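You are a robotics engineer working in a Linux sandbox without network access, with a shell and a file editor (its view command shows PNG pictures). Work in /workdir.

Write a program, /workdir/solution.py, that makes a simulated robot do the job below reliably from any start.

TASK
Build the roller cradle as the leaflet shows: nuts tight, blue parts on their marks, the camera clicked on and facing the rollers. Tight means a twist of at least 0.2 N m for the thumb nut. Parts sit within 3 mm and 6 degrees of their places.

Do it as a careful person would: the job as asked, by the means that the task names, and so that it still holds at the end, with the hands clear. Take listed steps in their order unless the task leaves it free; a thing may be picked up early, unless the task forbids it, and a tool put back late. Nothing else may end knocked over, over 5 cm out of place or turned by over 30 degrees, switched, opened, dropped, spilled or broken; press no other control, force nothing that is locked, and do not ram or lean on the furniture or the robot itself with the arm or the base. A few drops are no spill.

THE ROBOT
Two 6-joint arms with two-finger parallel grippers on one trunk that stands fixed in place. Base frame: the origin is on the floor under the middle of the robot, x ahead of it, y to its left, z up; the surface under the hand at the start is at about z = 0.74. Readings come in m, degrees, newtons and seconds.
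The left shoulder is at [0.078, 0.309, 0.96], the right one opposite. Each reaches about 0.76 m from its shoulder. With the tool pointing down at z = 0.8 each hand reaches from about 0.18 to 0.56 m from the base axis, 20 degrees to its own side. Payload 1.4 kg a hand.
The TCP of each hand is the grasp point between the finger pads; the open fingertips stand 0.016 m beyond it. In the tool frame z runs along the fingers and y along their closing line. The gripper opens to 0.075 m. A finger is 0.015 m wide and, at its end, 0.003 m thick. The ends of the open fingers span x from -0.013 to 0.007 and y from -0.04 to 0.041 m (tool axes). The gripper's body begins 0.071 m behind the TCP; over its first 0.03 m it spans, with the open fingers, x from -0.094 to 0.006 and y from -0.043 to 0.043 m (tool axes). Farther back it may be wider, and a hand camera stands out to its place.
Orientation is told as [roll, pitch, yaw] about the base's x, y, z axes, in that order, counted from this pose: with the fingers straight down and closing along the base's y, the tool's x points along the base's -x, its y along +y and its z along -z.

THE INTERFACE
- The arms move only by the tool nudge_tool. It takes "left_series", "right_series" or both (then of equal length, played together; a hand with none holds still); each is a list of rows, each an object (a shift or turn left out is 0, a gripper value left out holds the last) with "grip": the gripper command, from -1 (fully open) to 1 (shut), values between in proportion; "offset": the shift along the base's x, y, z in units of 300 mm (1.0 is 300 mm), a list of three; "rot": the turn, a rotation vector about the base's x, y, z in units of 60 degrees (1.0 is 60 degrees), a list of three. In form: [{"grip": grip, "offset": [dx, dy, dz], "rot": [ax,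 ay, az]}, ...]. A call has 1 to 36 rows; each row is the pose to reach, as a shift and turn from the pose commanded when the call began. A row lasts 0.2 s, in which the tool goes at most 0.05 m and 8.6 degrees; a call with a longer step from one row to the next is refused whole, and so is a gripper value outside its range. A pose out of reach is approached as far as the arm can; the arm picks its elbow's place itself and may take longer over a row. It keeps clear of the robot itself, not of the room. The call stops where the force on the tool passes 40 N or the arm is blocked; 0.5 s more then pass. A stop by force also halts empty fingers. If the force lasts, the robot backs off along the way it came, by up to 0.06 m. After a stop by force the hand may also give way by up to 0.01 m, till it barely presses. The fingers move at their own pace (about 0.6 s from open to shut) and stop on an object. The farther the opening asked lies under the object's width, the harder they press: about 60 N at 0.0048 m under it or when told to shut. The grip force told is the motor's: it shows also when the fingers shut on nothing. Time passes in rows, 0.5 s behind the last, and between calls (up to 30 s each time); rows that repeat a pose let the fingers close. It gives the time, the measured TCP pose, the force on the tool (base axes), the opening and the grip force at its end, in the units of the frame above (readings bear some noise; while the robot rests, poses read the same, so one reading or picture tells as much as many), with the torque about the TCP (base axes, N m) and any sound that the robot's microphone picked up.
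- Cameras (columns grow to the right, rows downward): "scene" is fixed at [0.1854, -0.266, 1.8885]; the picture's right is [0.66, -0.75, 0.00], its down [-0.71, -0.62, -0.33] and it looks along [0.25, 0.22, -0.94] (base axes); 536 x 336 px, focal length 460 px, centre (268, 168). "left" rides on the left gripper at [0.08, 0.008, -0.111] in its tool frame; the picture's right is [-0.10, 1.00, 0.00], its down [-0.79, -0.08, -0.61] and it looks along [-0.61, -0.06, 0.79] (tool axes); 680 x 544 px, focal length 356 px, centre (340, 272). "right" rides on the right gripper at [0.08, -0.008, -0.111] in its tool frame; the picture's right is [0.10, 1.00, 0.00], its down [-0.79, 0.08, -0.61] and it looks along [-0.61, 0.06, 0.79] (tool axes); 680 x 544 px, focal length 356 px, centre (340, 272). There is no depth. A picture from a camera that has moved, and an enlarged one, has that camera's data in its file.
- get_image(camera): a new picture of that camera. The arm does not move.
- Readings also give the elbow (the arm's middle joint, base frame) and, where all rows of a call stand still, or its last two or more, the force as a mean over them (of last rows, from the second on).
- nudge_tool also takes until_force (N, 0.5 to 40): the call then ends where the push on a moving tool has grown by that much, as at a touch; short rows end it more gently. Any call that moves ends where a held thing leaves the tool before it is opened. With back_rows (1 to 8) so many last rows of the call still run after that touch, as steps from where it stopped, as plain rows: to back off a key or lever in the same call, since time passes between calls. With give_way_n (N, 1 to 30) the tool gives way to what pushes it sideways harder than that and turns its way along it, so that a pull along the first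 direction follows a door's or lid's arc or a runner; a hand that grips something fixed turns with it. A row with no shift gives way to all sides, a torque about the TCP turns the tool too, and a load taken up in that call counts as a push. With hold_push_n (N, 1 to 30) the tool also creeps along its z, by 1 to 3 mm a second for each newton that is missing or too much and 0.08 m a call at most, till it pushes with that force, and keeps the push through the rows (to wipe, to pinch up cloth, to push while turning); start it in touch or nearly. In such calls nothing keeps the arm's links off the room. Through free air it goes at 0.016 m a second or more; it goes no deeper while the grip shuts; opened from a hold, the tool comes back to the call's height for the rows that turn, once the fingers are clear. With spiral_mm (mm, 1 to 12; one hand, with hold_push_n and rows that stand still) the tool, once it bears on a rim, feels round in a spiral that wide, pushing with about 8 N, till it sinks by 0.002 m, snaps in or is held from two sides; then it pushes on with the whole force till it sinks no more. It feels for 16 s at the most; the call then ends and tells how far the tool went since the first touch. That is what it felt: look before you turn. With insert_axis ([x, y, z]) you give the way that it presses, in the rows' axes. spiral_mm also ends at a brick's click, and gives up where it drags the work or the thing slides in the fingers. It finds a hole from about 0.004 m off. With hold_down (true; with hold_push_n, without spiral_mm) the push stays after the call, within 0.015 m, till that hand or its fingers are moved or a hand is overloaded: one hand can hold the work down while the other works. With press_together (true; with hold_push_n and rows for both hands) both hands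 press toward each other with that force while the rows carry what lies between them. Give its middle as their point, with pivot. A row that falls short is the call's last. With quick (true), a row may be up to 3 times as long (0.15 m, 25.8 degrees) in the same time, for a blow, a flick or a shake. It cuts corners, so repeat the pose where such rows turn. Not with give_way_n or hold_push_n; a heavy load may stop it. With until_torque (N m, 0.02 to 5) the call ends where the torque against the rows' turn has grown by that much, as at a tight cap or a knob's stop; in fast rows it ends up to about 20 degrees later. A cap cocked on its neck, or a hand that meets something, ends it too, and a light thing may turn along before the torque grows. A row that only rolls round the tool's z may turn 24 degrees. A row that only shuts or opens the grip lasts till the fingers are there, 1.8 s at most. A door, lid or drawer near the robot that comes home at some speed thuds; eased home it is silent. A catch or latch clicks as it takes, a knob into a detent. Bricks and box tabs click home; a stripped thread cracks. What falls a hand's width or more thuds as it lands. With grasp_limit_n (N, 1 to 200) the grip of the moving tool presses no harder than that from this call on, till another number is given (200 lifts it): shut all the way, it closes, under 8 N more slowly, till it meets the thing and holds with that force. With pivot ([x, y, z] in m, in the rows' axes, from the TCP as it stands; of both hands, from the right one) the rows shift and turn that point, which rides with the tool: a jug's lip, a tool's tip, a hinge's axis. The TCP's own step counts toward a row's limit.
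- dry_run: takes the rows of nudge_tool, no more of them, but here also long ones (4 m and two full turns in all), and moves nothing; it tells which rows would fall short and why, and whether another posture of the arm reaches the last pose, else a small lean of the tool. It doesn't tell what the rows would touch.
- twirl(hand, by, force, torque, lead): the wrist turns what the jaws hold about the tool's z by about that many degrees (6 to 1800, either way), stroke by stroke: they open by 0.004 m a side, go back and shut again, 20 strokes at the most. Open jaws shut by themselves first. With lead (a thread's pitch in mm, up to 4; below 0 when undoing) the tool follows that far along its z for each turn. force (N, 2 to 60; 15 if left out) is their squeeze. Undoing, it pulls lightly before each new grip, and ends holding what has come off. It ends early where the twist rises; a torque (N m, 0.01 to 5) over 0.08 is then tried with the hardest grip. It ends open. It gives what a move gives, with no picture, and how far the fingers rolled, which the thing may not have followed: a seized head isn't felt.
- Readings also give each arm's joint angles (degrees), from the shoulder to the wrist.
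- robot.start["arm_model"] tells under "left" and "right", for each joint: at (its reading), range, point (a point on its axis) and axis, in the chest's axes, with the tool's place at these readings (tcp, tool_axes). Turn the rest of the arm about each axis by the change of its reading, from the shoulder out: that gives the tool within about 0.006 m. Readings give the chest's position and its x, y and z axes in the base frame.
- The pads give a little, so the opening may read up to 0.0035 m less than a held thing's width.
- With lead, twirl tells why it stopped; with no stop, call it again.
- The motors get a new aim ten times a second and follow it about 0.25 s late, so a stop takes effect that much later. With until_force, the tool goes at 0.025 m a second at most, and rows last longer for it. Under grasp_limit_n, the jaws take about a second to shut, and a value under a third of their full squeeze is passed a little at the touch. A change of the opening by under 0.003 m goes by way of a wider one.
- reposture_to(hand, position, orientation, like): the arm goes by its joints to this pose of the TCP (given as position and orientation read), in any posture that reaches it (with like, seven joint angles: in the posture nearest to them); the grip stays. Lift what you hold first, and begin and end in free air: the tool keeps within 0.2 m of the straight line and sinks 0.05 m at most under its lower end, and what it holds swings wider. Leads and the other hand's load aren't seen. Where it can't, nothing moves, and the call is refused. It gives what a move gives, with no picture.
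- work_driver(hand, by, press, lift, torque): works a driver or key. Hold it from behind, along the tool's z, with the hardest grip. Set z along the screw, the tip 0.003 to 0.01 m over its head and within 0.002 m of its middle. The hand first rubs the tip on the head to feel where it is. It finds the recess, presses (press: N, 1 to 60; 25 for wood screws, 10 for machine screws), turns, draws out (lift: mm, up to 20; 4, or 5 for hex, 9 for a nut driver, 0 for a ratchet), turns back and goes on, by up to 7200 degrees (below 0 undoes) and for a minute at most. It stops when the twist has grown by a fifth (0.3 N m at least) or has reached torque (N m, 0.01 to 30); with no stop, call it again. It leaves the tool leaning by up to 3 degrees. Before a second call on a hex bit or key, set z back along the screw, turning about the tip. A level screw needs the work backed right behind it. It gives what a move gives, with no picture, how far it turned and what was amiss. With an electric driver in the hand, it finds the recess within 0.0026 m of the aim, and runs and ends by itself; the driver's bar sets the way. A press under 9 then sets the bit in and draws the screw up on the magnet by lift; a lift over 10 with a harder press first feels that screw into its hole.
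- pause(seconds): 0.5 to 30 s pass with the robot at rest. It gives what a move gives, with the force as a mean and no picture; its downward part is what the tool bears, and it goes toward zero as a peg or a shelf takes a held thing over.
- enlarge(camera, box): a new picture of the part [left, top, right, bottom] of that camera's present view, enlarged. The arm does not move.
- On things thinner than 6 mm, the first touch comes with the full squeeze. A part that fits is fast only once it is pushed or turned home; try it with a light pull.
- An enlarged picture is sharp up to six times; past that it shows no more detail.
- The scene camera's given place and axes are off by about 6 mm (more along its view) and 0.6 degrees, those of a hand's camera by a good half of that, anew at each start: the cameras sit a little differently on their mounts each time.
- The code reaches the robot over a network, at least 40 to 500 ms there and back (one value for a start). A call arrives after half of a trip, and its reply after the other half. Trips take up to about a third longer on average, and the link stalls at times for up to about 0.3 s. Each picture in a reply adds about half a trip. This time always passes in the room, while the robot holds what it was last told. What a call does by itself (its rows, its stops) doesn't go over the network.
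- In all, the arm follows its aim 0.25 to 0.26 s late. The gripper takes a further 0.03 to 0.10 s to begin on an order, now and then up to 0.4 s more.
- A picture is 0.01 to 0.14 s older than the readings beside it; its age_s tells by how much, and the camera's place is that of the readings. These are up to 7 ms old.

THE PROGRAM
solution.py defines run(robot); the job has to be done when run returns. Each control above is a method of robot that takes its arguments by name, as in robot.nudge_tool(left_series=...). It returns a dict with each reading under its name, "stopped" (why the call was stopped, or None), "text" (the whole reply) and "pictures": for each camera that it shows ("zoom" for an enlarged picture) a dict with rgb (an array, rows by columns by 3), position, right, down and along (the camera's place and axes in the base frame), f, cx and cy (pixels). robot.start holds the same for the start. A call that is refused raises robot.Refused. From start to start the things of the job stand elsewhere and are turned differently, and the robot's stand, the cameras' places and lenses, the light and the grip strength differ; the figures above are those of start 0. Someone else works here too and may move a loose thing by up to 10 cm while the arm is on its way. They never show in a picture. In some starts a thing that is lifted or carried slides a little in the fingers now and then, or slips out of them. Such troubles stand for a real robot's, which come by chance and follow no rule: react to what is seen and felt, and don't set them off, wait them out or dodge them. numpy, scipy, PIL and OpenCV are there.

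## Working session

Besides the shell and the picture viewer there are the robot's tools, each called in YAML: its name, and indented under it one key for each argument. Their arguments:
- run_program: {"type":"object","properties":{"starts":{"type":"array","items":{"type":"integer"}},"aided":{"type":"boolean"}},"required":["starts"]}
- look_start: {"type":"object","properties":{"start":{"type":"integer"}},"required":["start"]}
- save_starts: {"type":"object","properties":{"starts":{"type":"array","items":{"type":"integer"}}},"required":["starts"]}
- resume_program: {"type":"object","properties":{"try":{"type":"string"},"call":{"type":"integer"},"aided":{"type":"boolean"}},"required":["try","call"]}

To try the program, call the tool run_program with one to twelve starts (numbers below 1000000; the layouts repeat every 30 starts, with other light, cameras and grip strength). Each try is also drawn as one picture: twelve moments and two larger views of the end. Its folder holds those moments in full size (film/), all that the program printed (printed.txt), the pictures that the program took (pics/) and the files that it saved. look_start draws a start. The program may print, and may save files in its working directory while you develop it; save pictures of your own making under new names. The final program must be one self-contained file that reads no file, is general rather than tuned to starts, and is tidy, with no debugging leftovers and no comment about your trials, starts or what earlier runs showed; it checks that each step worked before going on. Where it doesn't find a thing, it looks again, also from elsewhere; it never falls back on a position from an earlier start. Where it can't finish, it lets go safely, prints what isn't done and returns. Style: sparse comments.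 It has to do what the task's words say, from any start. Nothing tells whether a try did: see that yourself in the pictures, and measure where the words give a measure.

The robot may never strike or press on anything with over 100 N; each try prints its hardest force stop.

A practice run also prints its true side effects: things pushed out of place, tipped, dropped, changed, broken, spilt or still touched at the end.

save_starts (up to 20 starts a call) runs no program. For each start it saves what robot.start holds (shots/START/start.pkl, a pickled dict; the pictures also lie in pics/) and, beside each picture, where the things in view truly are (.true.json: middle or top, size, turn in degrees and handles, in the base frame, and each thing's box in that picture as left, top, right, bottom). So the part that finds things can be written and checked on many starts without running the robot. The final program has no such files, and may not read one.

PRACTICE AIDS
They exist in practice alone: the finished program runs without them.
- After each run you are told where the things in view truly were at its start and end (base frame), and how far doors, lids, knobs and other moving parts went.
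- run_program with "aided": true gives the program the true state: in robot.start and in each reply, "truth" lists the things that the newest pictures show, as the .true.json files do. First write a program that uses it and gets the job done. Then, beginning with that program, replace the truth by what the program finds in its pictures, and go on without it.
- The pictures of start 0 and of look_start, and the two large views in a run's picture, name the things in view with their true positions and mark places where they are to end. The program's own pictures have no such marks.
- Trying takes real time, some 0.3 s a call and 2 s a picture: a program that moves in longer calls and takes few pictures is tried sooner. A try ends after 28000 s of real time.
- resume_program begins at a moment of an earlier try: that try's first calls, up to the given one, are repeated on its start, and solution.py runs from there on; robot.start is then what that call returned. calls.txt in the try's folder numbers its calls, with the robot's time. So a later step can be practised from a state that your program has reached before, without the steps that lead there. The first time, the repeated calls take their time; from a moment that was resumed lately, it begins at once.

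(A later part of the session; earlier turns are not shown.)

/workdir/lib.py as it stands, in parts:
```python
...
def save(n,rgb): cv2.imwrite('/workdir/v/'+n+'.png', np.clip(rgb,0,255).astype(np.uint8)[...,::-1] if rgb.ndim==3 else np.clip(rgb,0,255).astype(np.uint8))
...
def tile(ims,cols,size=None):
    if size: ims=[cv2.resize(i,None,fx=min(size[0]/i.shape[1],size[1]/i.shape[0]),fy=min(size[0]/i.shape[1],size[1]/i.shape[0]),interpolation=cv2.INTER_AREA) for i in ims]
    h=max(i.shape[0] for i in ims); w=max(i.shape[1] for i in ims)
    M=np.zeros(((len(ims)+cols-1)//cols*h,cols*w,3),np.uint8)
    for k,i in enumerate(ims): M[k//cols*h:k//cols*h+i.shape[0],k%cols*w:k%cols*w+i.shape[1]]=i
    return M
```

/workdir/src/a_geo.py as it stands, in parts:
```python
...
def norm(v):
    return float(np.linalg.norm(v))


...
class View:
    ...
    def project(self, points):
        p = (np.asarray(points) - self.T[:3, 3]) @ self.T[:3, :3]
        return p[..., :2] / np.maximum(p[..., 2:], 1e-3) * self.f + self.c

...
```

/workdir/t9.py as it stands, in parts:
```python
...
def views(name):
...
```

```bash
cd /workdir && cat src/c_shape.py src/d_parts.py src/e_fit.py
```

```text
# ---------------------------------------------------------------- shapes (drawn in millimetres)

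WOOD, BLACK, METAL, BLUE, RED = range(5)


class Solid:
    """A convex piece of a thing."""

    def __init__(self, corners, colour, drawn=True, soft=False):
        self.corners, self.colour, self.drawn, self.soft = np.array(corners, float) * MM, colour, drawn, soft
        self.hull = ConvexHull(self.corners)
        self.planes = np.unique(np.round(self.hull.equations, 7), axis=0)
        self.centre = (self.corners.min(0) + self.corners.max(0)) / 2
        self.radius = np.linalg.norm(self.corners - self.centre, axis=1).max()

    def distance(self, points):
        return (points @ self.planes[:, :3].T + self.planes[:, 3]).max(-1)

    def hides(self, eye, points):
        """Whether the solid stands between the eye and each point."""
        way = eye - points
        t = np.clip(((self.centre - points) * way).sum(1) / (way * way).sum(1), 0, 1)
        near = ((points + t[:, None] * way - self.centre) ** 2).sum(1) < self.radius ** 2
        if near.any():
            height = points[near] @ self.planes[:, :3].T + self.planes[:, 3] + 0.02 * MM
            rate = way[near] @ self.planes[:, :3].T + 1e-15
            t = -height / rate
            near[near] = np.where(rate < 0, t, 0).max(1).clip(0) < np.where(rate > 0, t, 1).min(1)
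        return near

    def edges(self):
        normals = self.hull.equations[:, :3]
        for i, (face, others) in enumerate(zip(self.hull.simplices, self.hull.neighbors)):
            for k, j in enumerate(others):
                if j > i and normals[i] @ normals[j] < 0.9999:
                    yield self.corners[face[k - 1]], self.corners[face[k - 2]], normals[i], normals[j]


def box(xs, ys, zs, colour, drawn=True):
    return Solid(list(itertools.product(xs, ys, zs)), colour, drawn)


def soft_box(xs, ys, zs, radius, colour):
    """A box with rounded edges."""
    sides = np.sort([xs, ys, zs]) + (radius, -radius)
    return Solid([sides[range(3), k] + (2 * np.array(k) - 1) * radius * (0.414 + 0.586 * axis)
                  for k in itertools.product((0, 1), repeat=3) for axis in np.eye(3)], colour, soft=True)


def circle(centre, axis, radius, n=20):
    a = (np.arange(n) + 0.5) * 2 * math.pi / n
    u, v = np.eye(3)[(axis + 1) % 3], np.eye(3)[(axis + 2) % 3]
    return np.array(centre) + radius * (1 + 2 / n ** 2) * (np.outer(np.cos(a), u) + np.outer(np.sin(a), v))


def lathe(centre, axis, profile, colour, n=20):
    """A round piece; profile lists (place along the axis, radius)."""
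    return Solid(np.vstack([circle(np.array(centre) + np.eye(3)[axis] * h, axis, r, n) for h, r in profile]), colour)


def prism(xs, outline, colour):
    return Solid([(x, y, z) for x in xs for y, z in outline], colour)


def spread(a, b, step):
    n = max(1, round(norm(b - a) / step))
    return a + np.outer((np.arange(n) + 0.5) / n, b - a)


class Shape:
    """Convex pieces, and points on the edges that a camera may see: creases, outlines, holes and painted lines."""
    CREASE, ROUND, HOLLOW, HOLE, LINE = range(5)

    def __init__(self, solids, holes=(), lines=(), step=2.5):
        self.solids = solids
        self.corners = np.vstack([s.corners for s in solids])
        self.outer = Solid(self.corners / MM, solids[0].colour)
        self.corners = self.corners[self.outer.hull.vertices]
        self.centre, self.radius = self.outer.centre, self.outer.radius
        rows = []
        for solid in (s for s in solids if s.drawn):
            for a, b, n1, n2 in solid.edges():
                kind = self.ROUND if solid.soft or n1 @ n2 > 0.84 else self.CREASE
                points = spread(a, b, step * MM)
                rows += [(p, unit(b - a), n1, n2, kind, solid.colour, norm(b - a) / len(points)) for p in points]
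        for kind, loops in ((self.HOLE, holes), (self.LINE, lines)):
            for loop, normal in loops:
                loop = np.array(loop) * MM
                for a, b in zip(loop, np.roll(loop, 1, 0)):
                    points = spread(a, b, step * MM)
                    rows += [(p, unit(b - a), normal, normal, kind, METAL, norm(b - a) / len(points)) for p in points]
        columns = [np.array(c) for c in zip(*rows)]
        keep = self.sort_joints(*columns[:6])
        self.points, self.tangents, self.n1, self.n2, self.kind, self.colour, self.length = (c[keep] for c in columns)

    def sort_joints(self, points, tangents, n1, n2, kind, colour):
        """Drops edges buried where pieces meet flush, and marks those that lie in an inner corner."""
        a = (np.arange(24) + 0.5) * math.pi / 12
        ring = points[:, None] + 0.1 * MM * (np.cos(a)[:, None] * n1[:, None]
                                             + np.sin(a)[:, None] * np.cross(tangents, n1)[:, None])
        filled = (self.distance(ring) < 0).sum(1)
        piece = kind <= self.ROUND
        kind[piece & (filled > 12)] = self.HOLLOW
        return ~piece | (kind == self.ROUND) | ((filled != 12) & (filled < 22))

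    def distance(self, points):
        return np.min([s.distance(points) for s in self.solids], axis=0)

    def hides(self, T, eye, points):
        back = inv(T)
        eye, points = apply(back, eye), apply(back, points)
        hidden = self.outer.hides(eye, points)
        if hidden.any():
            hidden[hidden] = np.any([s.hides(eye, points[hidden]) for s in self.solids], axis=0)
        return hidden

    def facing(self, T, eye):
        """Indices of the edge points turned to the eye, and which of them lie on an outline."""
        way = apply(inv(T), eye) - self.points
        f1, f2 = (way * self.n1).sum(1) > 0, (way * self.n2).sum(1) > 0
        index = np.flatnonzero(np.where(self.kind == self.ROUND, f1 != f2, f1 | f2))
        return index, ((f1 != f2) & (self.kind <= self.ROUND))[index]


SIGNS = list(itertools.product((-1, 1), repeat=2))
PLATE_TOP = TABLE_Z + 12 * MM


def plate_shape():
    solids = [soft_box((-171.9, 171.9), (-64.87, 64.87), (-12, -0.1), 1.8, BLACK)]
    for a, b in SIGNS:
        solids.append(lathe((a * 108, b * 36.4, 0), 2, [(0, 3.95), (14.5, 3.95), (17.0, 3.05)], METAL))
        solids.append(lathe((a * 82, b * 36.4, 0), 2, [(0, 3.9), (7.2, 3.9), (9.0, 3.05)], METAL))
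    solids += [lathe((a * 159.8, 0, 0), 2, [(0, 3.9), (11.0, 3.9), (13.0, 2.5)], METAL) for a in (-1, 1)]
    marks = [([(x + 11.83 * a, 43.81 * b, 0.28) for a, b in ((-1, -1), (1, -1), (1, 1), (-1, 1))], EZ)
             for x in (-138.12, -42.05, 42.05, 138.12)]
    return Shape(solids, lines=marks, step=4)


def bracket_shape():
    holes = [(circle((x, 6.0, 4.0), 2, 4.5), EZ) for x in (-13.0, 13.0)]
    holes += [(circle((x, y, 26.0), 1, 4.2), n) for x in (-13.01, 13.01) for y, n in ((-20, -EY), (-16.0, EY))]
    return Shape([box((-25, 25), (-20, 20.0), (0, 4.0), METAL), box((-25, 25), (-20, -16.0), (4.0, 40.0), METAL)], holes)


def nut_shape():
    return Shape([lathe((0, 0, 0), 2, [(38.0, 13.2), (52, 13.2)], BLACK, 28),
                  lathe((0, 0, 0), 2, [(3.5, 7.0), (38.0, 7.0)], METAL),
                  lathe((0, 0, 0), 2, [(0, 10.0), (1.5, 10.0), (3.5, 7.0)], METAL)])


def rail_shape():
    solids = [box((-155, 155), (a * 3.1, a * 10), (10 + b * 3.1, 10 + b * 10), METAL) for a, b in SIGNS]
    return Shape(solids + [box((-155, 155), (-5, 5), (5, 15), METAL, False)], step=4)


def foot():
    legs = [prism((-12.0, 12.0), [(s * 18, 0), (s * 11.5, 0), (s * 10.4, 1.5), (s * 10.4, 18.0), (s * 18, 18.0)], BLUE)
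            for s in (-1, 1)]
    return legs + [box((-12.0, 12.0), (-18, 18), (18.0, 26.0), BLUE)]


def saddle_shape():
    solids = foot() + [box((-12.5, 12.5), (-35, 35), (26.0, 29.0), BLUE)]
    for a in (-1, 1):
        xs = a * 8.5, a * 12.5
        solids.append(box(xs, (-35, 35), (29.0, 46.0), BLUE))
        for lo, hi in ((-35, -25.0), (-19.0, 19.0), (25.0, 35)):
            solids.append(prism(xs, [(lo, 46.0), (hi, 46.0), (lo, 52.0), (hi, 52.0), (lo + 2.0, 54.0), (hi - 2.0, 54.0)], BLUE))
    return Shape(solids)


def stop_shape():
    return Shape(foot() + [soft_box((-12.01, 2.0), (-17.0, 17.0), (24, 100), 1.51, BLUE),
                           lathe((0, 0, 82.0), 0, [(2.0, 15.0), (6.0, 15.0)], METAL, 28)])


def post_shape():
    tenon = [(a * x, b * y, z) for a, b in SIGNS for x, y, z in ((4.0, 6.0, 88.0), (4.0, 6.0, 94.5), (2.5, 4.5, 96))]
    return Shape(foot() + [soft_box((-9.0, 9.0), (-10.0, 10.0), (24, 88.0), 1.51, BLUE), Solid(tenon, METAL)])


def camera_shape():
    return Shape([soft_box((-12.0, 12.0), (-20.0, 20.0), (0, 30.0), 2.5, BLACK), lathe((0, 0, 17.0), 0, [(12.0, 8.5), (21.0, 8.5)], METAL)],
                 [(circle((21.0, 0, 17.0), 0, 6.5), EX)])


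def roller_shape():
    return Shape([lathe((0, 0, 0), 0, [(-7.0, 18), (7.0, 18)], RED, 32), lathe((0, 0, 0), 0, [(-15.5, 2.5), (15.5, 2.5)], METAL, 12)],
                 [(circle((s * 7.0, 0, 0), 0, 11.0), s * EX) for s in (-1, 1)], step=2)


def rack_shape():
    return Shape([box((-24.0, 24.0), (-92.0, 92.0), (0, 6.0), BLACK)]
                 + [box((s * 8.5, s * 12.5), (-90.0, 90.0), (6.0, 32.0), BLACK) for s in (-1, 1)], step=4)


def board_shape():
    pegs = [lathe((a * 30.0, b * 30.0, 0), 2, [(12, 3.2), (24.0, 3.2)], WOOD, 12) for a, b in SIGNS]
    return Shape([box((-50.0, 50.0), (-50.0, 50.0), (0, 12), WOOD)] + pegs, step=4)


def finger_shape(s):
    tip = [(6, 0, 14), (6, 2, 14), (0, 0, 16), (0, 2, 16)]
    knee = [(7, 0, -16), (7, 8, -16), (-28, 0, -16), (-28, 8, -16)]
    root = [(9, 2, -66), (9, 24, -66), (-70, 2, -66), (-70, 24, -66)]
    return Shape([Solid(np.array(c) * (1, s, 1), BLACK) for c in (tip + knee, knee + root)])


PLATE = plate_shape()
FINGERS = {s: finger_shape(s) for s in (-1, 1)}
PALM = Shape([box((-94, 10), (-45, 45), (-100, -66), BLACK)])


# ---------------------------------------------------------------- fitting shapes to a picture

def cross_matrix(v):
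    return np.array([[0, -v[2], v[1]], [v[2], 0, -v[0]], [-v[1], v[0], 0]])


def freedom(about, shift, turn, axes=None):
    """Likely motions (mm along and degrees about the axes) as columns of twists about the origin."""
    axes = np.eye(3) if axes is None else axes[:3, :3]
    B = np.block([[axes * shift * MM, cross_matrix(about) @ axes * turn * DEG], [np.zeros((3, 3)), axes * turn * DEG]])
    return B[:, np.abs(B).sum(0) > 0]


def twisted(T, twist, about):
    return shifted(turned(T, twist[3:], about), twist[:3] + np.cross(twist[3:], about))


def sample(image, uv):
    flat = uv.reshape(len(uv), -1, 2).astype(np.float32)
    out = cv2.remap(image, flat, None, cv2.INTER_LINEAR, borderMode=cv2.BORDER_REPLICATE)
    return out.reshape(uv.shape[:-1] + image.shape[2:])


class Fit:
    """Moves shapes within their freedoms till their edges lie on those of the picture.

    bodies: (shape, pose); freedoms: (twists, indices of the bodies that they move); blockers only hide.
    """

    def __init__(self, view, bodies, freedoms, blockers=()):
        self.view, self.blockers = view, list(blockers)
        self.shapes, self.start = [b[0] for b in bodies], [b[1] for b in bodies]
        ends = np.cumsum([0] + [B.shape[1] for B, _ in freedoms])
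        self.columns = [slice(a, b) for a, b in zip(ends, ends[1:])]
        self.B = np.zeros((len(bodies), 6, ends[-1]))
        for (B, members), columns in zip(freedoms, self.columns):
            self.B[list(members), :, columns] = B
        self.x = np.zeros(ends[-1])
        self.cov = np.eye(ends[-1])
        self.about = self.start[0][:3, 3]
        self.support, self.seen = np.zeros(len(bodies)), np.zeros(len(bodies))
        if not hasattr(view, 'tones'):
            view.tones = cv2.GaussianBlur(np.sqrt(view.rgb.astype(np.float32) / float(np.percentile(view.rgb[::8, ::8], 80)) + 0.03), (0, 0), 0.7)

    def poses(self):
        return [twisted(T, B @ self.x, self.about) for T, B in zip(self.start, self.B)]

    def choose_edges(self):
        view, eye = self.view, self.view.T[:3, 3]
        bodies = list(zip(self.shapes, self.poses()))
        size = np.array(view.rgb.shape[1::-1])
        chosen = []
        for k, (shape, T) in enumerate(bodies):
            i, outline = shape.facing(T, eye)
            p = apply(T, shape.points[i])
            uv = view.project(p)
            along = (view.project(p + shape.tangents[i] @ T[:3, :3].T * MM) - uv) * (shape.length[i] / MM)[:, None]
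            weight = np.minimum(np.linalg.norm(along, axis=1) / 5, 1)
            weight *= np.where(outline | (shape.kind[i] >= Shape.HOLE), 1, 0.3)
            lifted = p + unit(shape.n1[i] + shape.n2[i]) @ T[:3, :3].T * 0.1 * MM
            ok = ((uv > 3) & (uv < size - 4)).all(1) & ((p - eye) @ view.T[:3, 2] > 0.02)
            chosen.append([c[ok] for c in (np.full(len(i), k), shape.points[i], shape.tangents[i],
                                           shape.kind[i] == Shape.LINE, weight, i, lifted)])
        *columns, lifted = (np.concatenate(c) for c in zip(*chosen))
        ok = np.ones(len(lifted), bool)
        for shape, T in self.blockers + bodies:
            ok[ok] = ~shape.hides(T, eye, lifted[ok])
        self.body, self.local, self.tangent, self.painted, self.weight, self.index = (c[ok] for c in columns)
        return ok.sum() >= 8

    def linearise(self):
        """Pixels of the edge points, their normals, and how the pixels move with the unknowns."""
        view = self.view
        T = np.array(self.poses())[self.body]
        p = np.einsum('nij,nj->ni', T[:, :3, :3], self.local) + T[:, :3, 3]
        c = (p - view.T[:3, 3]) @ view.T[:3, :3]
        ray = c[:, :2] / c[:, 2:]
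        G = (view.T[:3, :2].T - ray[:, :, None] * view.T[:3, 2]) * (view.f / c[:, 2])[:, None, None]
        along = unit(np.einsum('nij,njk,nk->ni', G, T[:, :3, :3], self.tangent))
        J = np.concatenate([G, np.cross(p[:, None], G)], axis=2) @ self.B[self.body]
        return ray * view.f + view.c, along[:, ::-1] * (1, -1), J

    def strengths(self, uv, normal, reach, stride=1.0):
        """Strength of the picture's edges along each normal."""
        offsets = np.arange(-reach - 3, reach + 4) * stride
        line = uv[:, None] + offsets[:, None] * normal[:, None]
        beside = normal[:, None, ::-1] * (1, -1)
        tone = sum(sample(self.view.tones, line + s * beside) for s in (-1.6, 0, 1.6)) / 3
        change = tone[:, 4:-2] - tone[:, 2:-4]
        grey = change.mean(2)
        strength = np.sqrt(grey ** 2 + 2 * ((change - grey[..., None]) ** 2).sum(2))
        g = tone[self.painted, :, 2]
        strength[self.painted] = (g[:, 3:-3] + (g[:, 2:-4] + g[:, 4:-2]) / 2 - g[:, :-6] - g[:, 6:]
                                  - np.abs(g[:, :-6] - g[:, 6:]) / 2).clip(0)
        return strength

    def search(self, rounds=5, count=500):
        """Coarse alignment by drawing poses from a narrowing spread."""
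        if not self.choose_edges():
            return self
        uv, normal, J = self.linearise()
        rng = np.random.default_rng(0)
        pick = rng.choice(len(uv), min(len(uv), 220), False, self.weight / self.weight.sum())
        uv, J, painted, weight = uv[pick], J[pick], self.painted[pick], np.sqrt(self.weight[pick])
        reach = np.sqrt((J ** 2).sum(2)).max(1)
        lo = np.maximum((uv - 3 * reach[:, None]).min(0) - 8, 0).astype(int)
        hi = ((uv + 3 * reach[:, None]).max(0) + 8).astype(int)
        maps = edge_maps(self.view.tones[lo[1]:hi[1], lo[0]:hi[0]])
        layer = np.round(np.arctan2(normal[pick, 1], normal[pick, 0]) / math.pi * len(maps)).astype(int) % len(maps)
        flow = J.reshape(-1, len(self.x)).T.astype(np.float32)
        tries = rng.normal(size=(4 * count, len(self.x))) * 1.3 - self.x
        tries[0] = 0
        for k in range(rounds):
            size = 0.5 * 0.55 ** k
            at = (uv - lo + 0.5 + (tries.astype(np.float32) @ flow).reshape(len(tries), -1, 2)).astype(int)
            gap = maps[layer, at[..., 1].clip(0, maps.shape[1] - 1), at[..., 0].clip(0, maps.shape[2] - 1)]
            score = (1 / (1 + (gap / max(1.2, 0.5 * size * np.median(reach))) ** 2)) @ weight / weight.sum()
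            best = tries[np.argsort(0.002 * ((tries + self.x) ** 2).sum(1) - score)[:count // 20]]
            tries = np.vstack([best, np.repeat(best, 20, 0) + rng.normal(size=(count, len(self.x))) * size])
        self.x = self.x + best[0]
        return self

    def refine(self, reaches=(8, 5, 3, 2)):
        for n, reach in enumerate(reaches):
            if n in (0, 2) and not self.choose_edges():
                self.support[:] = 0
                return self
            uv, normal, J = self.linearise()
            J = np.einsum('ni,nij->nj', normal, J)
            s = self.strengths(uv, normal, reach + 1)
            left, mid, right = s[:, :-2], s[:, 1:-1], s[:, 2:]
            peak = (mid > left) & (mid >= right)
            place = np.arange(-reach, reach + 1) + 0.5 * (right - left) / np.maximum(2 * mid - left - right, 1e-6) * peak
            merit = peak * np.clip((mid - 0.012) / 0.05, 0, 1) * (mid / (mid.max(1, keepdims=True) + 1e-6))
            step = np.zeros_like(self.x)
            for width in np.array([0.6, 0.4, 0.3]) * reach:
                like = merit * np.exp(-0.5 * ((place - (J @ step)[:, None]) / width) ** 2)
                total = like.sum(1) + 1e-9
                aim, trust = (like * place).sum(1) / total, total / (total + 0.15)
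                w = trust * self.weight / (1.5 * width) ** 2
                self.cov = np.linalg.inv(J.T @ (J * w[:, None]) + np.eye(len(step)))
                step = self.cov @ (J.T @ (w * aim) - self.x)
            self.x = self.x + step
        self.last = uv, normal, aim - J @ step, trust, J
        self.seen = np.bincount(self.body, self.weight, len(self.shapes))
        self.support = np.bincount(self.body, self.weight * trust * 1.15, len(self.shapes)) / (self.seen + 1)
        return self


def edge_maps(tones, count=8):
    """For each of some directions, the distance to the nearest edge whose normal points about that way."""
    gx, gy = cv2.Sobel(tones, cv2.CV_32F, 1, 0), cv2.Sobel(tones, cv2.CV_32F, 0, 1)
    xx, yy, xy = (gx * gx).sum(2), (gy * gy).sum(2), (gx * gy).sum(2)
    size, angle = np.sqrt(xx + yy) * 1000, 0.5 * np.arctan2(2 * xy, xx - yy)
    floor = max(3 * float(np.median(size)), 150)
    edge = cv2.Canny((size * np.cos(angle)).astype(np.int16), (size * np.sin(angle)).astype(np.int16),
                     floor, 1.8 * floor, L2gradient=True) > 0
    turn = angle[edge] / math.pi * count
    maps = []
    for k in range(count):
        blank = np.ones(edge.shape, np.uint8)
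        blank[edge] = np.abs((turn - k + count / 2) % count - count / 2) > 1.1
        maps.append(np.minimum(cv2.distanceTransform(blank, cv2.DIST_L2, 3), 1000))
    return np.array(maps)
```

```bash
cd /workdir && cat src/f_cal.py lib.py tr.py exp0.py t9.py
```

```text
# ---------------------------------------------------------------- where a hand truly is

UNITS = np.array([MM] * 3 + [DEG] * 3)
MOUNT = {'left': pose([0.0805, 0.0079, -0.1107], rot([-0.4967, -0.5463, 1.6015])),
         'right': pose([0.0805, -0.0079, -0.1107], rot([-0.5339, -0.483, 1.4154]))}


def joint_axes(side, q):
    T, joints = forward(side, q)
    swung = rot(EZ * q[0])
    wrist_yaw = -swung @ rot(EY * q[1:4].sum()) @ EX
    axes = np.array([EZ, swung[:, 1], swung[:, 1], swung[:, 1], wrist_yaw, T[:3, 2]])
    return T, np.vstack([ARM_BASE[side], joints, joints[3]]), axes


def jacobian(side, q):
    T, places, axes = joint_axes(side, q)
    return np.vstack([np.cross(axes, T[:3, 3] - places).T, axes.T])


def gravity_torques(side, q):
    T, places, axes = joint_axes(side, q)
    centres = np.array([places[1:3].mean(0), places[2:4].mean(0), places[3], places[4], places[4] + 0.07 * T[:3, 2]])
    weights = np.array([10, 10, 5, 4, 8]) * (np.arange(6)[:, None] <= (1, 2, 2, 3, 5))
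    return (np.cross(weights @ centres - weights.sum(1)[:, None] * places, -EZ) * axes).sum(1)


def lever(arm):
    """Takes a shift and turn at one point to those of a point that lies `arm` from it."""
    return np.block([[np.eye(3), -cross_matrix(arm)], [np.zeros((3, 3)), np.eye(3)]])


class Calibration:
    """Kalman filter for what lies between an arm's readings and its true pose, fed by the hand's camera."""
    ZERO, SAG, PLAY, WINDUP, BASE, CAMERA, LOCAL = range(7)
    SPREAD = np.array([np.array([0.5, 1.2, 1.2, 2.2, 1.2, 1]) * DEG, np.array([0, 0.08, 0.1, 0.7, 0.9, 0]) * DEG,
                       np.array([0.1, 0.03, 0.03, 0.03, 0.04, 0.04]) * DEG, [0.3, 0.06, 0.06, 0.06, 0.1, 0.1],
                       [7, 7, 2, 0.7, 1.2, 0.7] * UNITS, [3.5, 3.5, 4.5, 0.4, 0.4, 0.4] * UNITS,
                       [0.6, 0.6, 0.6, 0.12, 0.12, 0.12] * UNITS])

    def __init__(self, side):
        self.side = side
        self.x = np.zeros((7, 6))
        self.P = np.diag(self.SPREAD.ravel() ** 2)

    @property
    def mount(self):
        return moved(MOUNT[self.side], self.x[self.CAMERA])

    @property
    def base(self):
        return shifted(turned(np.eye(4), self.x[self.BASE, 3:], ARM_BASE[self.side]), self.x[self.BASE, :3])

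    def factors(self, q, play, lag):
        return np.array([np.ones(6), gravity_torques(self.side, q), play + np.zeros(6), lag + np.zeros(6)])

    def tool(self, q, play=0.0, lag=0.0):
        true_q = q + (self.x[:4] * self.factors(q, play, lag)).sum(0)
        return moved(self.base @ forward(self.side, true_q)[0], self.x[self.LOCAL])

    def joints(self, T):
        """The readings at which the tool truly has pose T."""
        true_q = inverse(self.side, inv(self.base) @ moved(T, -self.x[self.LOCAL]))[0]
        q = true_q - self.x[self.ZERO]
        return q - self.x[self.SAG] * gravity_torques(self.side, q)

    def room(self, T):
        """Joint readings, roughly, and their distance from the limits, for many poses at once."""
        q, room = inverse(self.side, inv(self.base) @ T)
        q = q - self.x[self.ZERO]
        return q, np.minimum(np.minimum(q - LIMITS[:, 0], LIMITS[:, 1] - q).min(-1), room + 3 * DEG)

    def sensitivity(self, q, play, lag):
        """How the camera's pose, taken at the TCP, follows the unknowns."""
        T, J = self.tool(q, play, lag), jacobian(self.side, q + self.x[self.ZERO])
        mount = lever(-T[:3, :3] @ self.mount[:3, 3]) @ np.kron(np.eye(2), T[:3, :3])
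        return np.hstack([J * f for f in self.factors(q, play, lag)]
                         + [lever(T[:3, 3] - ARM_BASE[self.side]), mount, np.eye(6)])

    def forget(self, share):
        keep = np.ones(self.x.shape)
        keep[self.LOCAL] = 1 - share
        self.x *= keep
        self.P = self.P * np.outer(keep, keep) + np.diag(((1 - keep ** 2) * self.SPREAD ** 2).ravel())

    def update(self, H, miss, cov, gate=6.0):
        S = H @ self.P @ H.T + cov
        if miss @ np.linalg.solve(S, miss) > gate ** 2:
            return False
        gain = np.linalg.solve(S, H @ self.P).T
        self.x += (gain @ miss).reshape(self.x.shape)
        self.P -= gain @ S @ gain.T
        return True
import glob, pickle, json, os, sys, time
for _f in sorted(glob.glob('/workdir/src/*.py')):
    exec(compile(open(_f).read(), _f, 'exec'), globals())
np.set_printoptions(precision=4, suppress=True, linewidth=200)
def loadpic(png):
    d=json.load(open(png[:-4]+'.json')); d['rgb']=cv2.imread(png)[...,::-1].copy(); return d
def save(n,rgb): cv2.imwrite('/workdir/v/'+n+'.png', np.clip(rgb,0,255).astype(np.uint8)[...,::-1] if rgb.ndim==3 else np.clip(rgb,0,255).astype(np.uint8))
def ortho(v,T,xr,yr,s):
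    """rectified picture of the xy plane of T; mm ranges; s px/mm"""
    xs=(xr[0]+(np.arange(int((xr[1]-xr[0])*s))+.5)/s)*MM; ys=(yr[1]-(np.arange(int((yr[1]-yr[0])*s))+.5)/s)*MM
    X,Y=np.meshgrid(xs,ys); uv=v.project(apply(T,np.stack([X,Y,0*X],-1))).astype(np.float32)
    return cv2.remap(v.rgb,uv[...,0],uv[...,1],cv2.INTER_CUBIC)
def grid(im,xr,yr,s,step=10):
    im=im.copy()
    for x in range(int(math.ceil(xr[0]/step))*step,int(xr[1])+1,step):
        for y in range(int(math.ceil(yr[0]/step))*step,int(yr[1])+1,step):
            cv2.drawMarker(im,(int((x-xr[0])*s),int((yr[1]-y)*s)),(0,255,0),0,5,1)
        cv2.putText(im,str(x),(int((x-xr[0])*s)-10,10),0,.35,(0,255,255))
    for y in range(int(math.ceil(yr[0]/step))*step,int(yr[1])+1,step):
        cv2.putText(im,str(y),(0,int((yr[1]-y)*s)+3),0,.35,(0,255,255))
    return im
def draw(fit,sc=1,gain=1.3,crop=None):
    im=cv2.resize((fit.view.rgb*gain).clip(0,255).astype(np.uint8),None,fx=sc,fy=sc,interpolation=cv2.INTER_CUBIC)
    if not hasattr(fit,'body'): fit.choose_edges()
    if len(fit.body):
        uv,_,_=fit.linearise(); tr=fit.last[3] if hasattr(fit,'last') and len(fit.last[3])==len(uv) else np.ones(len(uv))
        for p,t in zip(uv,tr):
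            x,y=((p+.5)*sc).astype(int)
            if 0<=y<im.shape[0] and 0<=x<im.shape[1]: im[y:y+1+(sc>1.5),x:x+1+(sc>1.5)]=(0,255,0) if t>.5 else (255,0,255)
        if crop is not None and (fit.body==crop).any():
            u=uv[fit.body==crop]*sc; a=np.maximum(u.min(0)-25,0).astype(int); b=(u.max(0)+25).astype(int); im=im[a[1]:b[1],a[0]:b[0]]
    return im
def tile(ims,cols,size=None):
    if size: ims=[cv2.resize(i,None,fx=min(size[0]/i.shape[1],size[1]/i.shape[0]),fy=min(size[0]/i.shape[1],size[1]/i.shape[0]),interpolation=cv2.INTER_AREA) for i in ims]
    h=max(i.shape[0] for i in ims); w=max(i.shape[1] for i in ims)
    M=np.zeros(((len(ims)+cols-1)//cols*h,cols*w,3),np.uint8)
    for k,i in enumerate(ims): M[k//cols*h:k//cols*h+i.shape[0],k%cols*w:k%cols*w+i.shape[1]]=i
    return M
import json, pickle, numpy as np
def truth(i):
    out=[]
    for c in ('scene','left','right'):
        for t in json.load(open(f'shots/{i}/pics/000_{c}.true.json'))['things']:
            if not any(o['name']==t['name'] and o.get('centre')==t.get('centre') for o in out): out.append(t)
    return out
def start(i): return pickle.load(open(f'shots/{i}/start.pkl','rb'))
from lib import *
from scipy.spatial.transform import Rotation as Ro
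LOG=[]
class A0:
    def __init__(s,robot,side):
        s.robot,s.side=robot,side; s.take(robot.start); s.cmd=s.T.copy()
    def take(s,r):
        h=s.side; s.r=r
        s.T=pose(r[h+'_position'],Ro.from_euler('xyz',r[h+'_orientation'],degrees=True).as_matrix()@np.diag([-1,1,-1.]))
        s.q=inverse(h,s.T)[0]
    def play(s,poses,grip=None,**k):
        for i in range(0,len(poses),36):
            rows=[]
            for P in poses[i:i+36]:
                d=difference(P,s.cmd); rows.append({'offset':(d[:3]/.3).tolist(),'rot':(d[3:]/DEG/60).tolist()})
                if grip is not None: rows[-1]['grip']=grip
            r=s.robot.nudge_tool(**{s.side+'_series':rows},**k); s.cmd=P; s.take(r)
            LOG.append(('move',s.side,s.cmd,s.T,{a:b for a,b in r.items() if a!='pictures'}))
            if r['stopped']: print('STOP',r['stopped']); break
        return r
    def joint(s,q1,**k):
        q0=inverse(s.side,s.cmd)[0]
        for n in range(1,200):
            P=[s.cmd]+[forward(s.side,q0+(q1-q0)*(i+1)/n)[0] for i in range(n)]
            D=np.array([difference(a,b) for a,b in zip(P[1:],P)])
            if np.linalg.norm(D[:,:3],axis=1).max()<.048 and np.linalg.norm(D[:,3:],axis=1).max()<8.3*DEG: break
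        return s.play(P[1:],**k)
    def to(s,T,**k):
        q,m=inverse(s.side,T); assert m>0,(q/DEG,m); return s.joint(q,**k)
    def pic(s,box=None,tag=''):
        p=s.robot.enlarge(camera=s.side,box=box)['pictures']['zoom'] if box else s.robot.get_image(camera=s.side)['pictures'][s.side]
        LOG.append(('pic',s.side,s.cmd,s.T,p,tag)); return View(p)
def dump(): pickle.dump(LOG,open('log.pkl','wb'))
DOWN=np.diag([-1,1,-1.])
def tool(p,yaw,lean,side=0): return pose(p,rot(EZ*yaw*DEG)@rot(-EY*lean*DEG)@rot(EX*side*DEG)@DOWN)
MOUNT0={'left':pose([0.0805,0.0079,-0.1107],rot([-0.4967,-0.5463,1.6015])),'right':pose([0.0805,-0.0079,-0.1107],rot([-0.5339,-0.483,1.4154]))}
def mosaic0(robot):
    v=View(robot.get_image(camera='scene')['pictures']['scene']); H,W=v.rgb.shape[:2]
    k=int(np.clip(math.ceil(1000*norm(v.T[:3,3]-[.5,0,.74])/v.f),2,4))
    X,Y=np.meshgrid(np.linspace(.14,.86,40),np.linspace(-.72,.62,60)); uv=v.project(np.stack([X,Y,X*0+.76],-1)).reshape(-1,2)
    big=cv2.resize(v.rgb,None,fx=k,fy=k,interpolation=cv2.INTER_CUBIC); n=0
    for i in range(k):
        for j in range(k):
            b=[j*W/k,i*H/k,(j+1)*W/k,(i+1)*H/k]
            if ((uv>b[:2])&(uv<b[2:])).all(1).sum()>8:
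                p=robot.enlarge(camera='scene',box=b)['pictures']['zoom']; big[i*H:(i+1)*H,j*W:(j+1)*W]=p['rgb']; n+=1
                chk=(p['f']/v.f,p['cx']+j*W-k*W/2,p['cy']+i*H-k*H/2)
    v.rgb=big; v.f*=k; v.c=(v.c+.5)*k-.5
    return v,n,chk
from dims import *
C=pickle.load(open('calib7.pkl','rb'))
def views(name):
    V=[]
    for st in (37,67,7):
        for l in pickle.load(open(f'runs/006_start{st}/log.pkl','rb')):
            if l[0]=='pic' and l[5] in name:
                h=l[1]; c=Calibration(h); c.__dict__=C[st,h]; v=View(l[4]); q=inverse(h,v.T@inv(MOUNT[h]))[0]; lag=inverse(h,l[2])[0]-q
                T=c.tool(q,np.sign(lag),lag); v.T=T@c.mount; v.tool=T; v.tag=l[5]
                v.bl=[(FINGERS[s],T@pose([0,s*.0375,0])) for s in (-1,1)]; V.append(v)
    return V
def at(x,y,yaw,z=.74): return pose([x,y,z],rot(EZ*yaw*DEG))
PARTS={'bracket':(['bracket_shape'],at(.298,.145,-43)),'saddle':(['foot','saddle_shape'],at(.303,.237,-93)),'stop':(['foot','stop_shape'],at(.357,.359,145)),
 'nut':(['nut_shape'],at(.477,.24,0)),'post':(['foot','post_shape'],at(.592,-.071,150)),'roller':(['roller_shape'],at(.398,-.431,-56,.77)),'rail':(['rail_shape'],at(.335,-.075,-104))}
def run(name,fn,T0,tags=None,wide=1,scale=False):
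    V=views(tags or [name]); d=Dims(fn,name+'_shape()'); Ts=[T0]*len(V)
    for it in range(12):
        sh=d.build()
        fits=[Fit(v,[(sh[0],T0)],[(freedom(T0[:3,3]+[0,0,.02],.6,.25),[0]),(freedom(T0[:3,3],np.array([1,1,0])*(wide if it<4 else .01),np.array([0,0,1])*(wide if it<4 else .01)),[0])],v.bl) for v in V]
        if it==0 and wide>1: [f.search(6) for f in fits]
        [f.refine((14,10,8) if it<4 else (10,8,6,5) if it<8 else (10,8,5,4,3)) for f in fits]
        fits=[f for f in fits if f.support[0]>.25 and f.seen[0]>30]
        dd=np.median([difference(f.poses()[0],T0) for f in fits],0); T0=moved(T0,dd*[1,1,0,0,0,1])
        if it>0: d.step(sh,fits)
    d.show(); print('   pose',T0[:3,3],heading(T0[:,0])/DEG,'z off',dd[2]/MM,'support',np.mean([f.support[0] for f in fits]).round(2),len(fits))
    return fits
if __name__=='__main__':
    ims=[]
    for n in sys.argv[1:]:
        fits=run(n,*PARTS[n]); ims+=[draw(f,2,crop=0) for f in fits[3:9:3]]
    save('a',tile(ims,4,(420,420)))
```

```bash
cd /workdir && cat dims.py && ls v start0/pics runs pics | head -120 && cat shots/0/pics/000_scene.true.json | head -c 2500
```

```text
# refine float literals of shape functions against fits
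from lib import *
import lib, re
from scipy.spatial import cKDTree
SRC=open('/workdir/src/d_parts.py').read()
def fsrc(names): return ''.join(re.search(r'def %s\(.*?\n\n\n'%n,SRC,re.S).group(0) for n in names)
NUM=re.compile(r'(?<![\w.])\d+\.\d+')
class Dims:
    def __init__(s,names,call):
        s.src=fsrc(names); s.call=call; s.keys=list(dict.fromkeys(NUM.findall(s.src))); s.v0=np.array([float(k) for k in s.keys]); s.v=s.v0+.0037
    def build(s,v=None):
        v=s.v if v is None else v; g=dict(vars(lib))
        exec(NUM.sub(lambda m:'(%r)'%float(v[s.keys.index(m.group(0))]),s.src),g); r=eval(s.call,g); return r if isinstance(r,list) else [r]
    def step(s,shapes,fits,sig=1.5):
        D=[[] for _ in shapes]
        for i in range(len(s.v)):
            v=s.v.copy(); v[i]+=.002
            for k,(a,b) in enumerate(zip(shapes,s.build(v))):
                d,j=cKDTree(b.points).query(a.points); D[k].append((b.points[j]-a.points)/.002*(d<1e-5)[:,None])
        D=[np.stack(d,-1) for d in D]
        H=np.eye(len(s.v))/sig**2; g=np.zeros(len(s.v)); rs=[]
        for f in fits:
            uv,n,r,tr,J=f.last; Jt=np.zeros((len(r),len(s.v))); Ts=f.poses()
            for b,sh in enumerate(f.shapes):
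                if sh not in shapes: continue
                m=f.body==b; p=apply(Ts[b],f.local[m]); u0=f.view.project(p)
                G=np.stack([((f.view.project(p+Ts[b][:3,a]*1e-5)-u0)*n[m]).sum(1)/1e-5 for a in range(3)],1)
                Jt[m]=np.einsum('ni,nij->nj',G,D[shapes.index(sh)][f.index[m]])
            w=tr*f.weight; A=np.linalg.inv(J.T@(J*w[:,None])+np.eye(J.shape[1])); C=Jt.T@(J*w[:,None])
            H+=Jt.T@(Jt*w[:,None])-C@A@C.T; g+=Jt.T@(w*r); rs.append(np.sqrt((w*r*r).sum()/w.sum()))
        s.v=s.v+np.linalg.solve(H,g).clip(-1,1); s.sd=np.sqrt(np.diag(np.linalg.inv(H))); s.rms=np.mean(rs)
    def show(s): print(s.call,'rms %.2f'%s.rms,'; '.join('%s->%.2f(%.2f)'%x for x in zip(s.keys,s.v,s.sd)))
pics:

runs:
003_start7
004_start7
005_start37
005_start67
005_start7
006_start1
006_start10
006_start16
006_start20
006_start21
006_start24
006_start27
006_start29
006_start37
006_start4
006_start67
006_start7

start0/pics:
000_left.json
000_left.png
000_right.json
000_right.png
000_scene.json
000_scene.png

v:
a.png
b.png
c.png
scenes0.png
scenes1.png
scenes2.png
{"time_s": 0.0, "things": [{"name": "cradle bracket", "centre": [0.374, 0.243, 0.76], "size": [0.05, 0.04, 0.04], "yaw": 165.0, "tilt": 0, "foot_top_z": [0.74, 0.78], "box": [157, 127, 184, 154]}, {"name": "cradle bracket", "centre": [0.455, 0.122, 0.76], "size": [0.05, 0.04, 0.04], "yaw": -167.0, "tilt": 0, "foot_top_z": [0.74, 0.78], "box": [213, 134, 237, 161]}, {"name": "cradle bracket", "centre": [0.66, -0.14, 0.76], "size": [0.05, 0.04, 0.04], "yaw": 124.0, "tilt": 0, "foot_top_z": [0.74, 0.78], "box": [340, 144, 363, 166]}, {"name": "cradle bracket", "centre": [0.723, -0.384, 0.76], "size": [0.05, 0.04, 0.04], "yaw": -15.0, "tilt": 0, "foot_top_z": [0.74, 0.78], "box": [428, 187, 458,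 210]}, {"name": "cradle rail", "centre": [0.376, -0.254, 0.75], "size": [0.31, 0.02, 0.02], "yaw": -105.0, "tilt": 0, "foot_top_z": [0.74, 0.76], "box": [300, 241, 358, 325]}, {"name": "roller saddle", "centre": [0.526, 0.314, 0.767], "size": [0.025, 0.07, 0.054], "yaw": 177.0, "tilt": 0, "foot_top_z": [0.74, 0.794], "box": [178, 71, 203, 97]}, {"name": "roller", "centre": [0.465, -0.401, 0.77], "size": [0.031, 0.036, 0.036], "yaw": -94.0, "tilt": 10, "foot_top_z": [0.749, 0.791], "box": [381, 272, 395, 286]}, {"name": "roller", "centre": [0.515, -0.404, 0.77], "size": [0.031, 0.036, 0.036], "yaw": -94.0, "tilt": 10, "foot_top_z": [0.749, 0.791], "box": [394, 257, 409, 271]}, {"name": "roller saddle", "centre": [0.359, 0.127, 0.767], "size": [0.025, 0.07, 0.054], "yaw": -143.0, "tilt": 0, "foot_top_z": [0.74, 0.794], "box": [182, 162, 212, 180]}, {"name": "roller", "centre": [0.565, -0.408, 0.77], "size": [0.031, 0.036, 0.036], "yaw": -94.0, "tilt": 10, "foot_top_z": [0.749, 0.791], "box": [408, 242, 422, 257]}, {"name": "roller", "centre": [0.615, -0.411, 0.77], "size": [0.031, 0.036, 0.036], "yaw": -94.0, "tilt": 10, "foot_top_z": [0.749, 0.791], "box": [421, 228, 435, 242]}, {"name": "end stop", "centre": [0.36, 0.009, 0.79], "size": [0.024, 0.036, 0.1], "yaw": -26.0, "tilt": 0, "foot_top_z": [0.74, 0.84], "box": [222, 186, 239, 211]}, {"name": "camera post", "centre": [0.545, -0.313, 0.788], "size": [0.024, 0.036, 0.096], "yaw": 77.0, "tilt": 0, "foot_top_z": [0.74, 0.836], "box": [367, 220, 389, 240]}, {"name": "thumb nut", "centre": [0.579, 0.386, 0.766], "size": [0.027, 0.027, 0.052], "yaw": -156.0, "tilt": 0, "foot_top_z": [0.74, 0.792], "box": [181, 49, 192, 66]}, {"name": "thumb nut", "centre": [0.564, 0.053, 0.778], "size": [0.027, 0.027, 0.052], "yaw": 176.
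```

```bash
cd /workdir && cat > t10.py <<'E'
from t9 import *
V=views(['camera'])
print(len(V))
ims=[]
for v in V:
    uv=v.project([.505,-.275,.755]); r=.05*v.f/norm(v.T[:3,3]-[.505,-.275,.755])
    a=np.maximum(uv-r,0).astype(int); b=(uv+r).astype(int)
    ims.append((v.rgb[a[1]:b[1],a[0]:b[0]]**.7*6).clip(0,255).astype(np.uint8))
save('a',tile(ims[:12],4,(380,380)))
m=pickle.load(open('runs/006_start24/mosaic.pkl','rb')); print(m['rgb'].shape); save('b',m['rgb'])
E
python t10.py
```

```text
21
(1344, 2144, 3)
```

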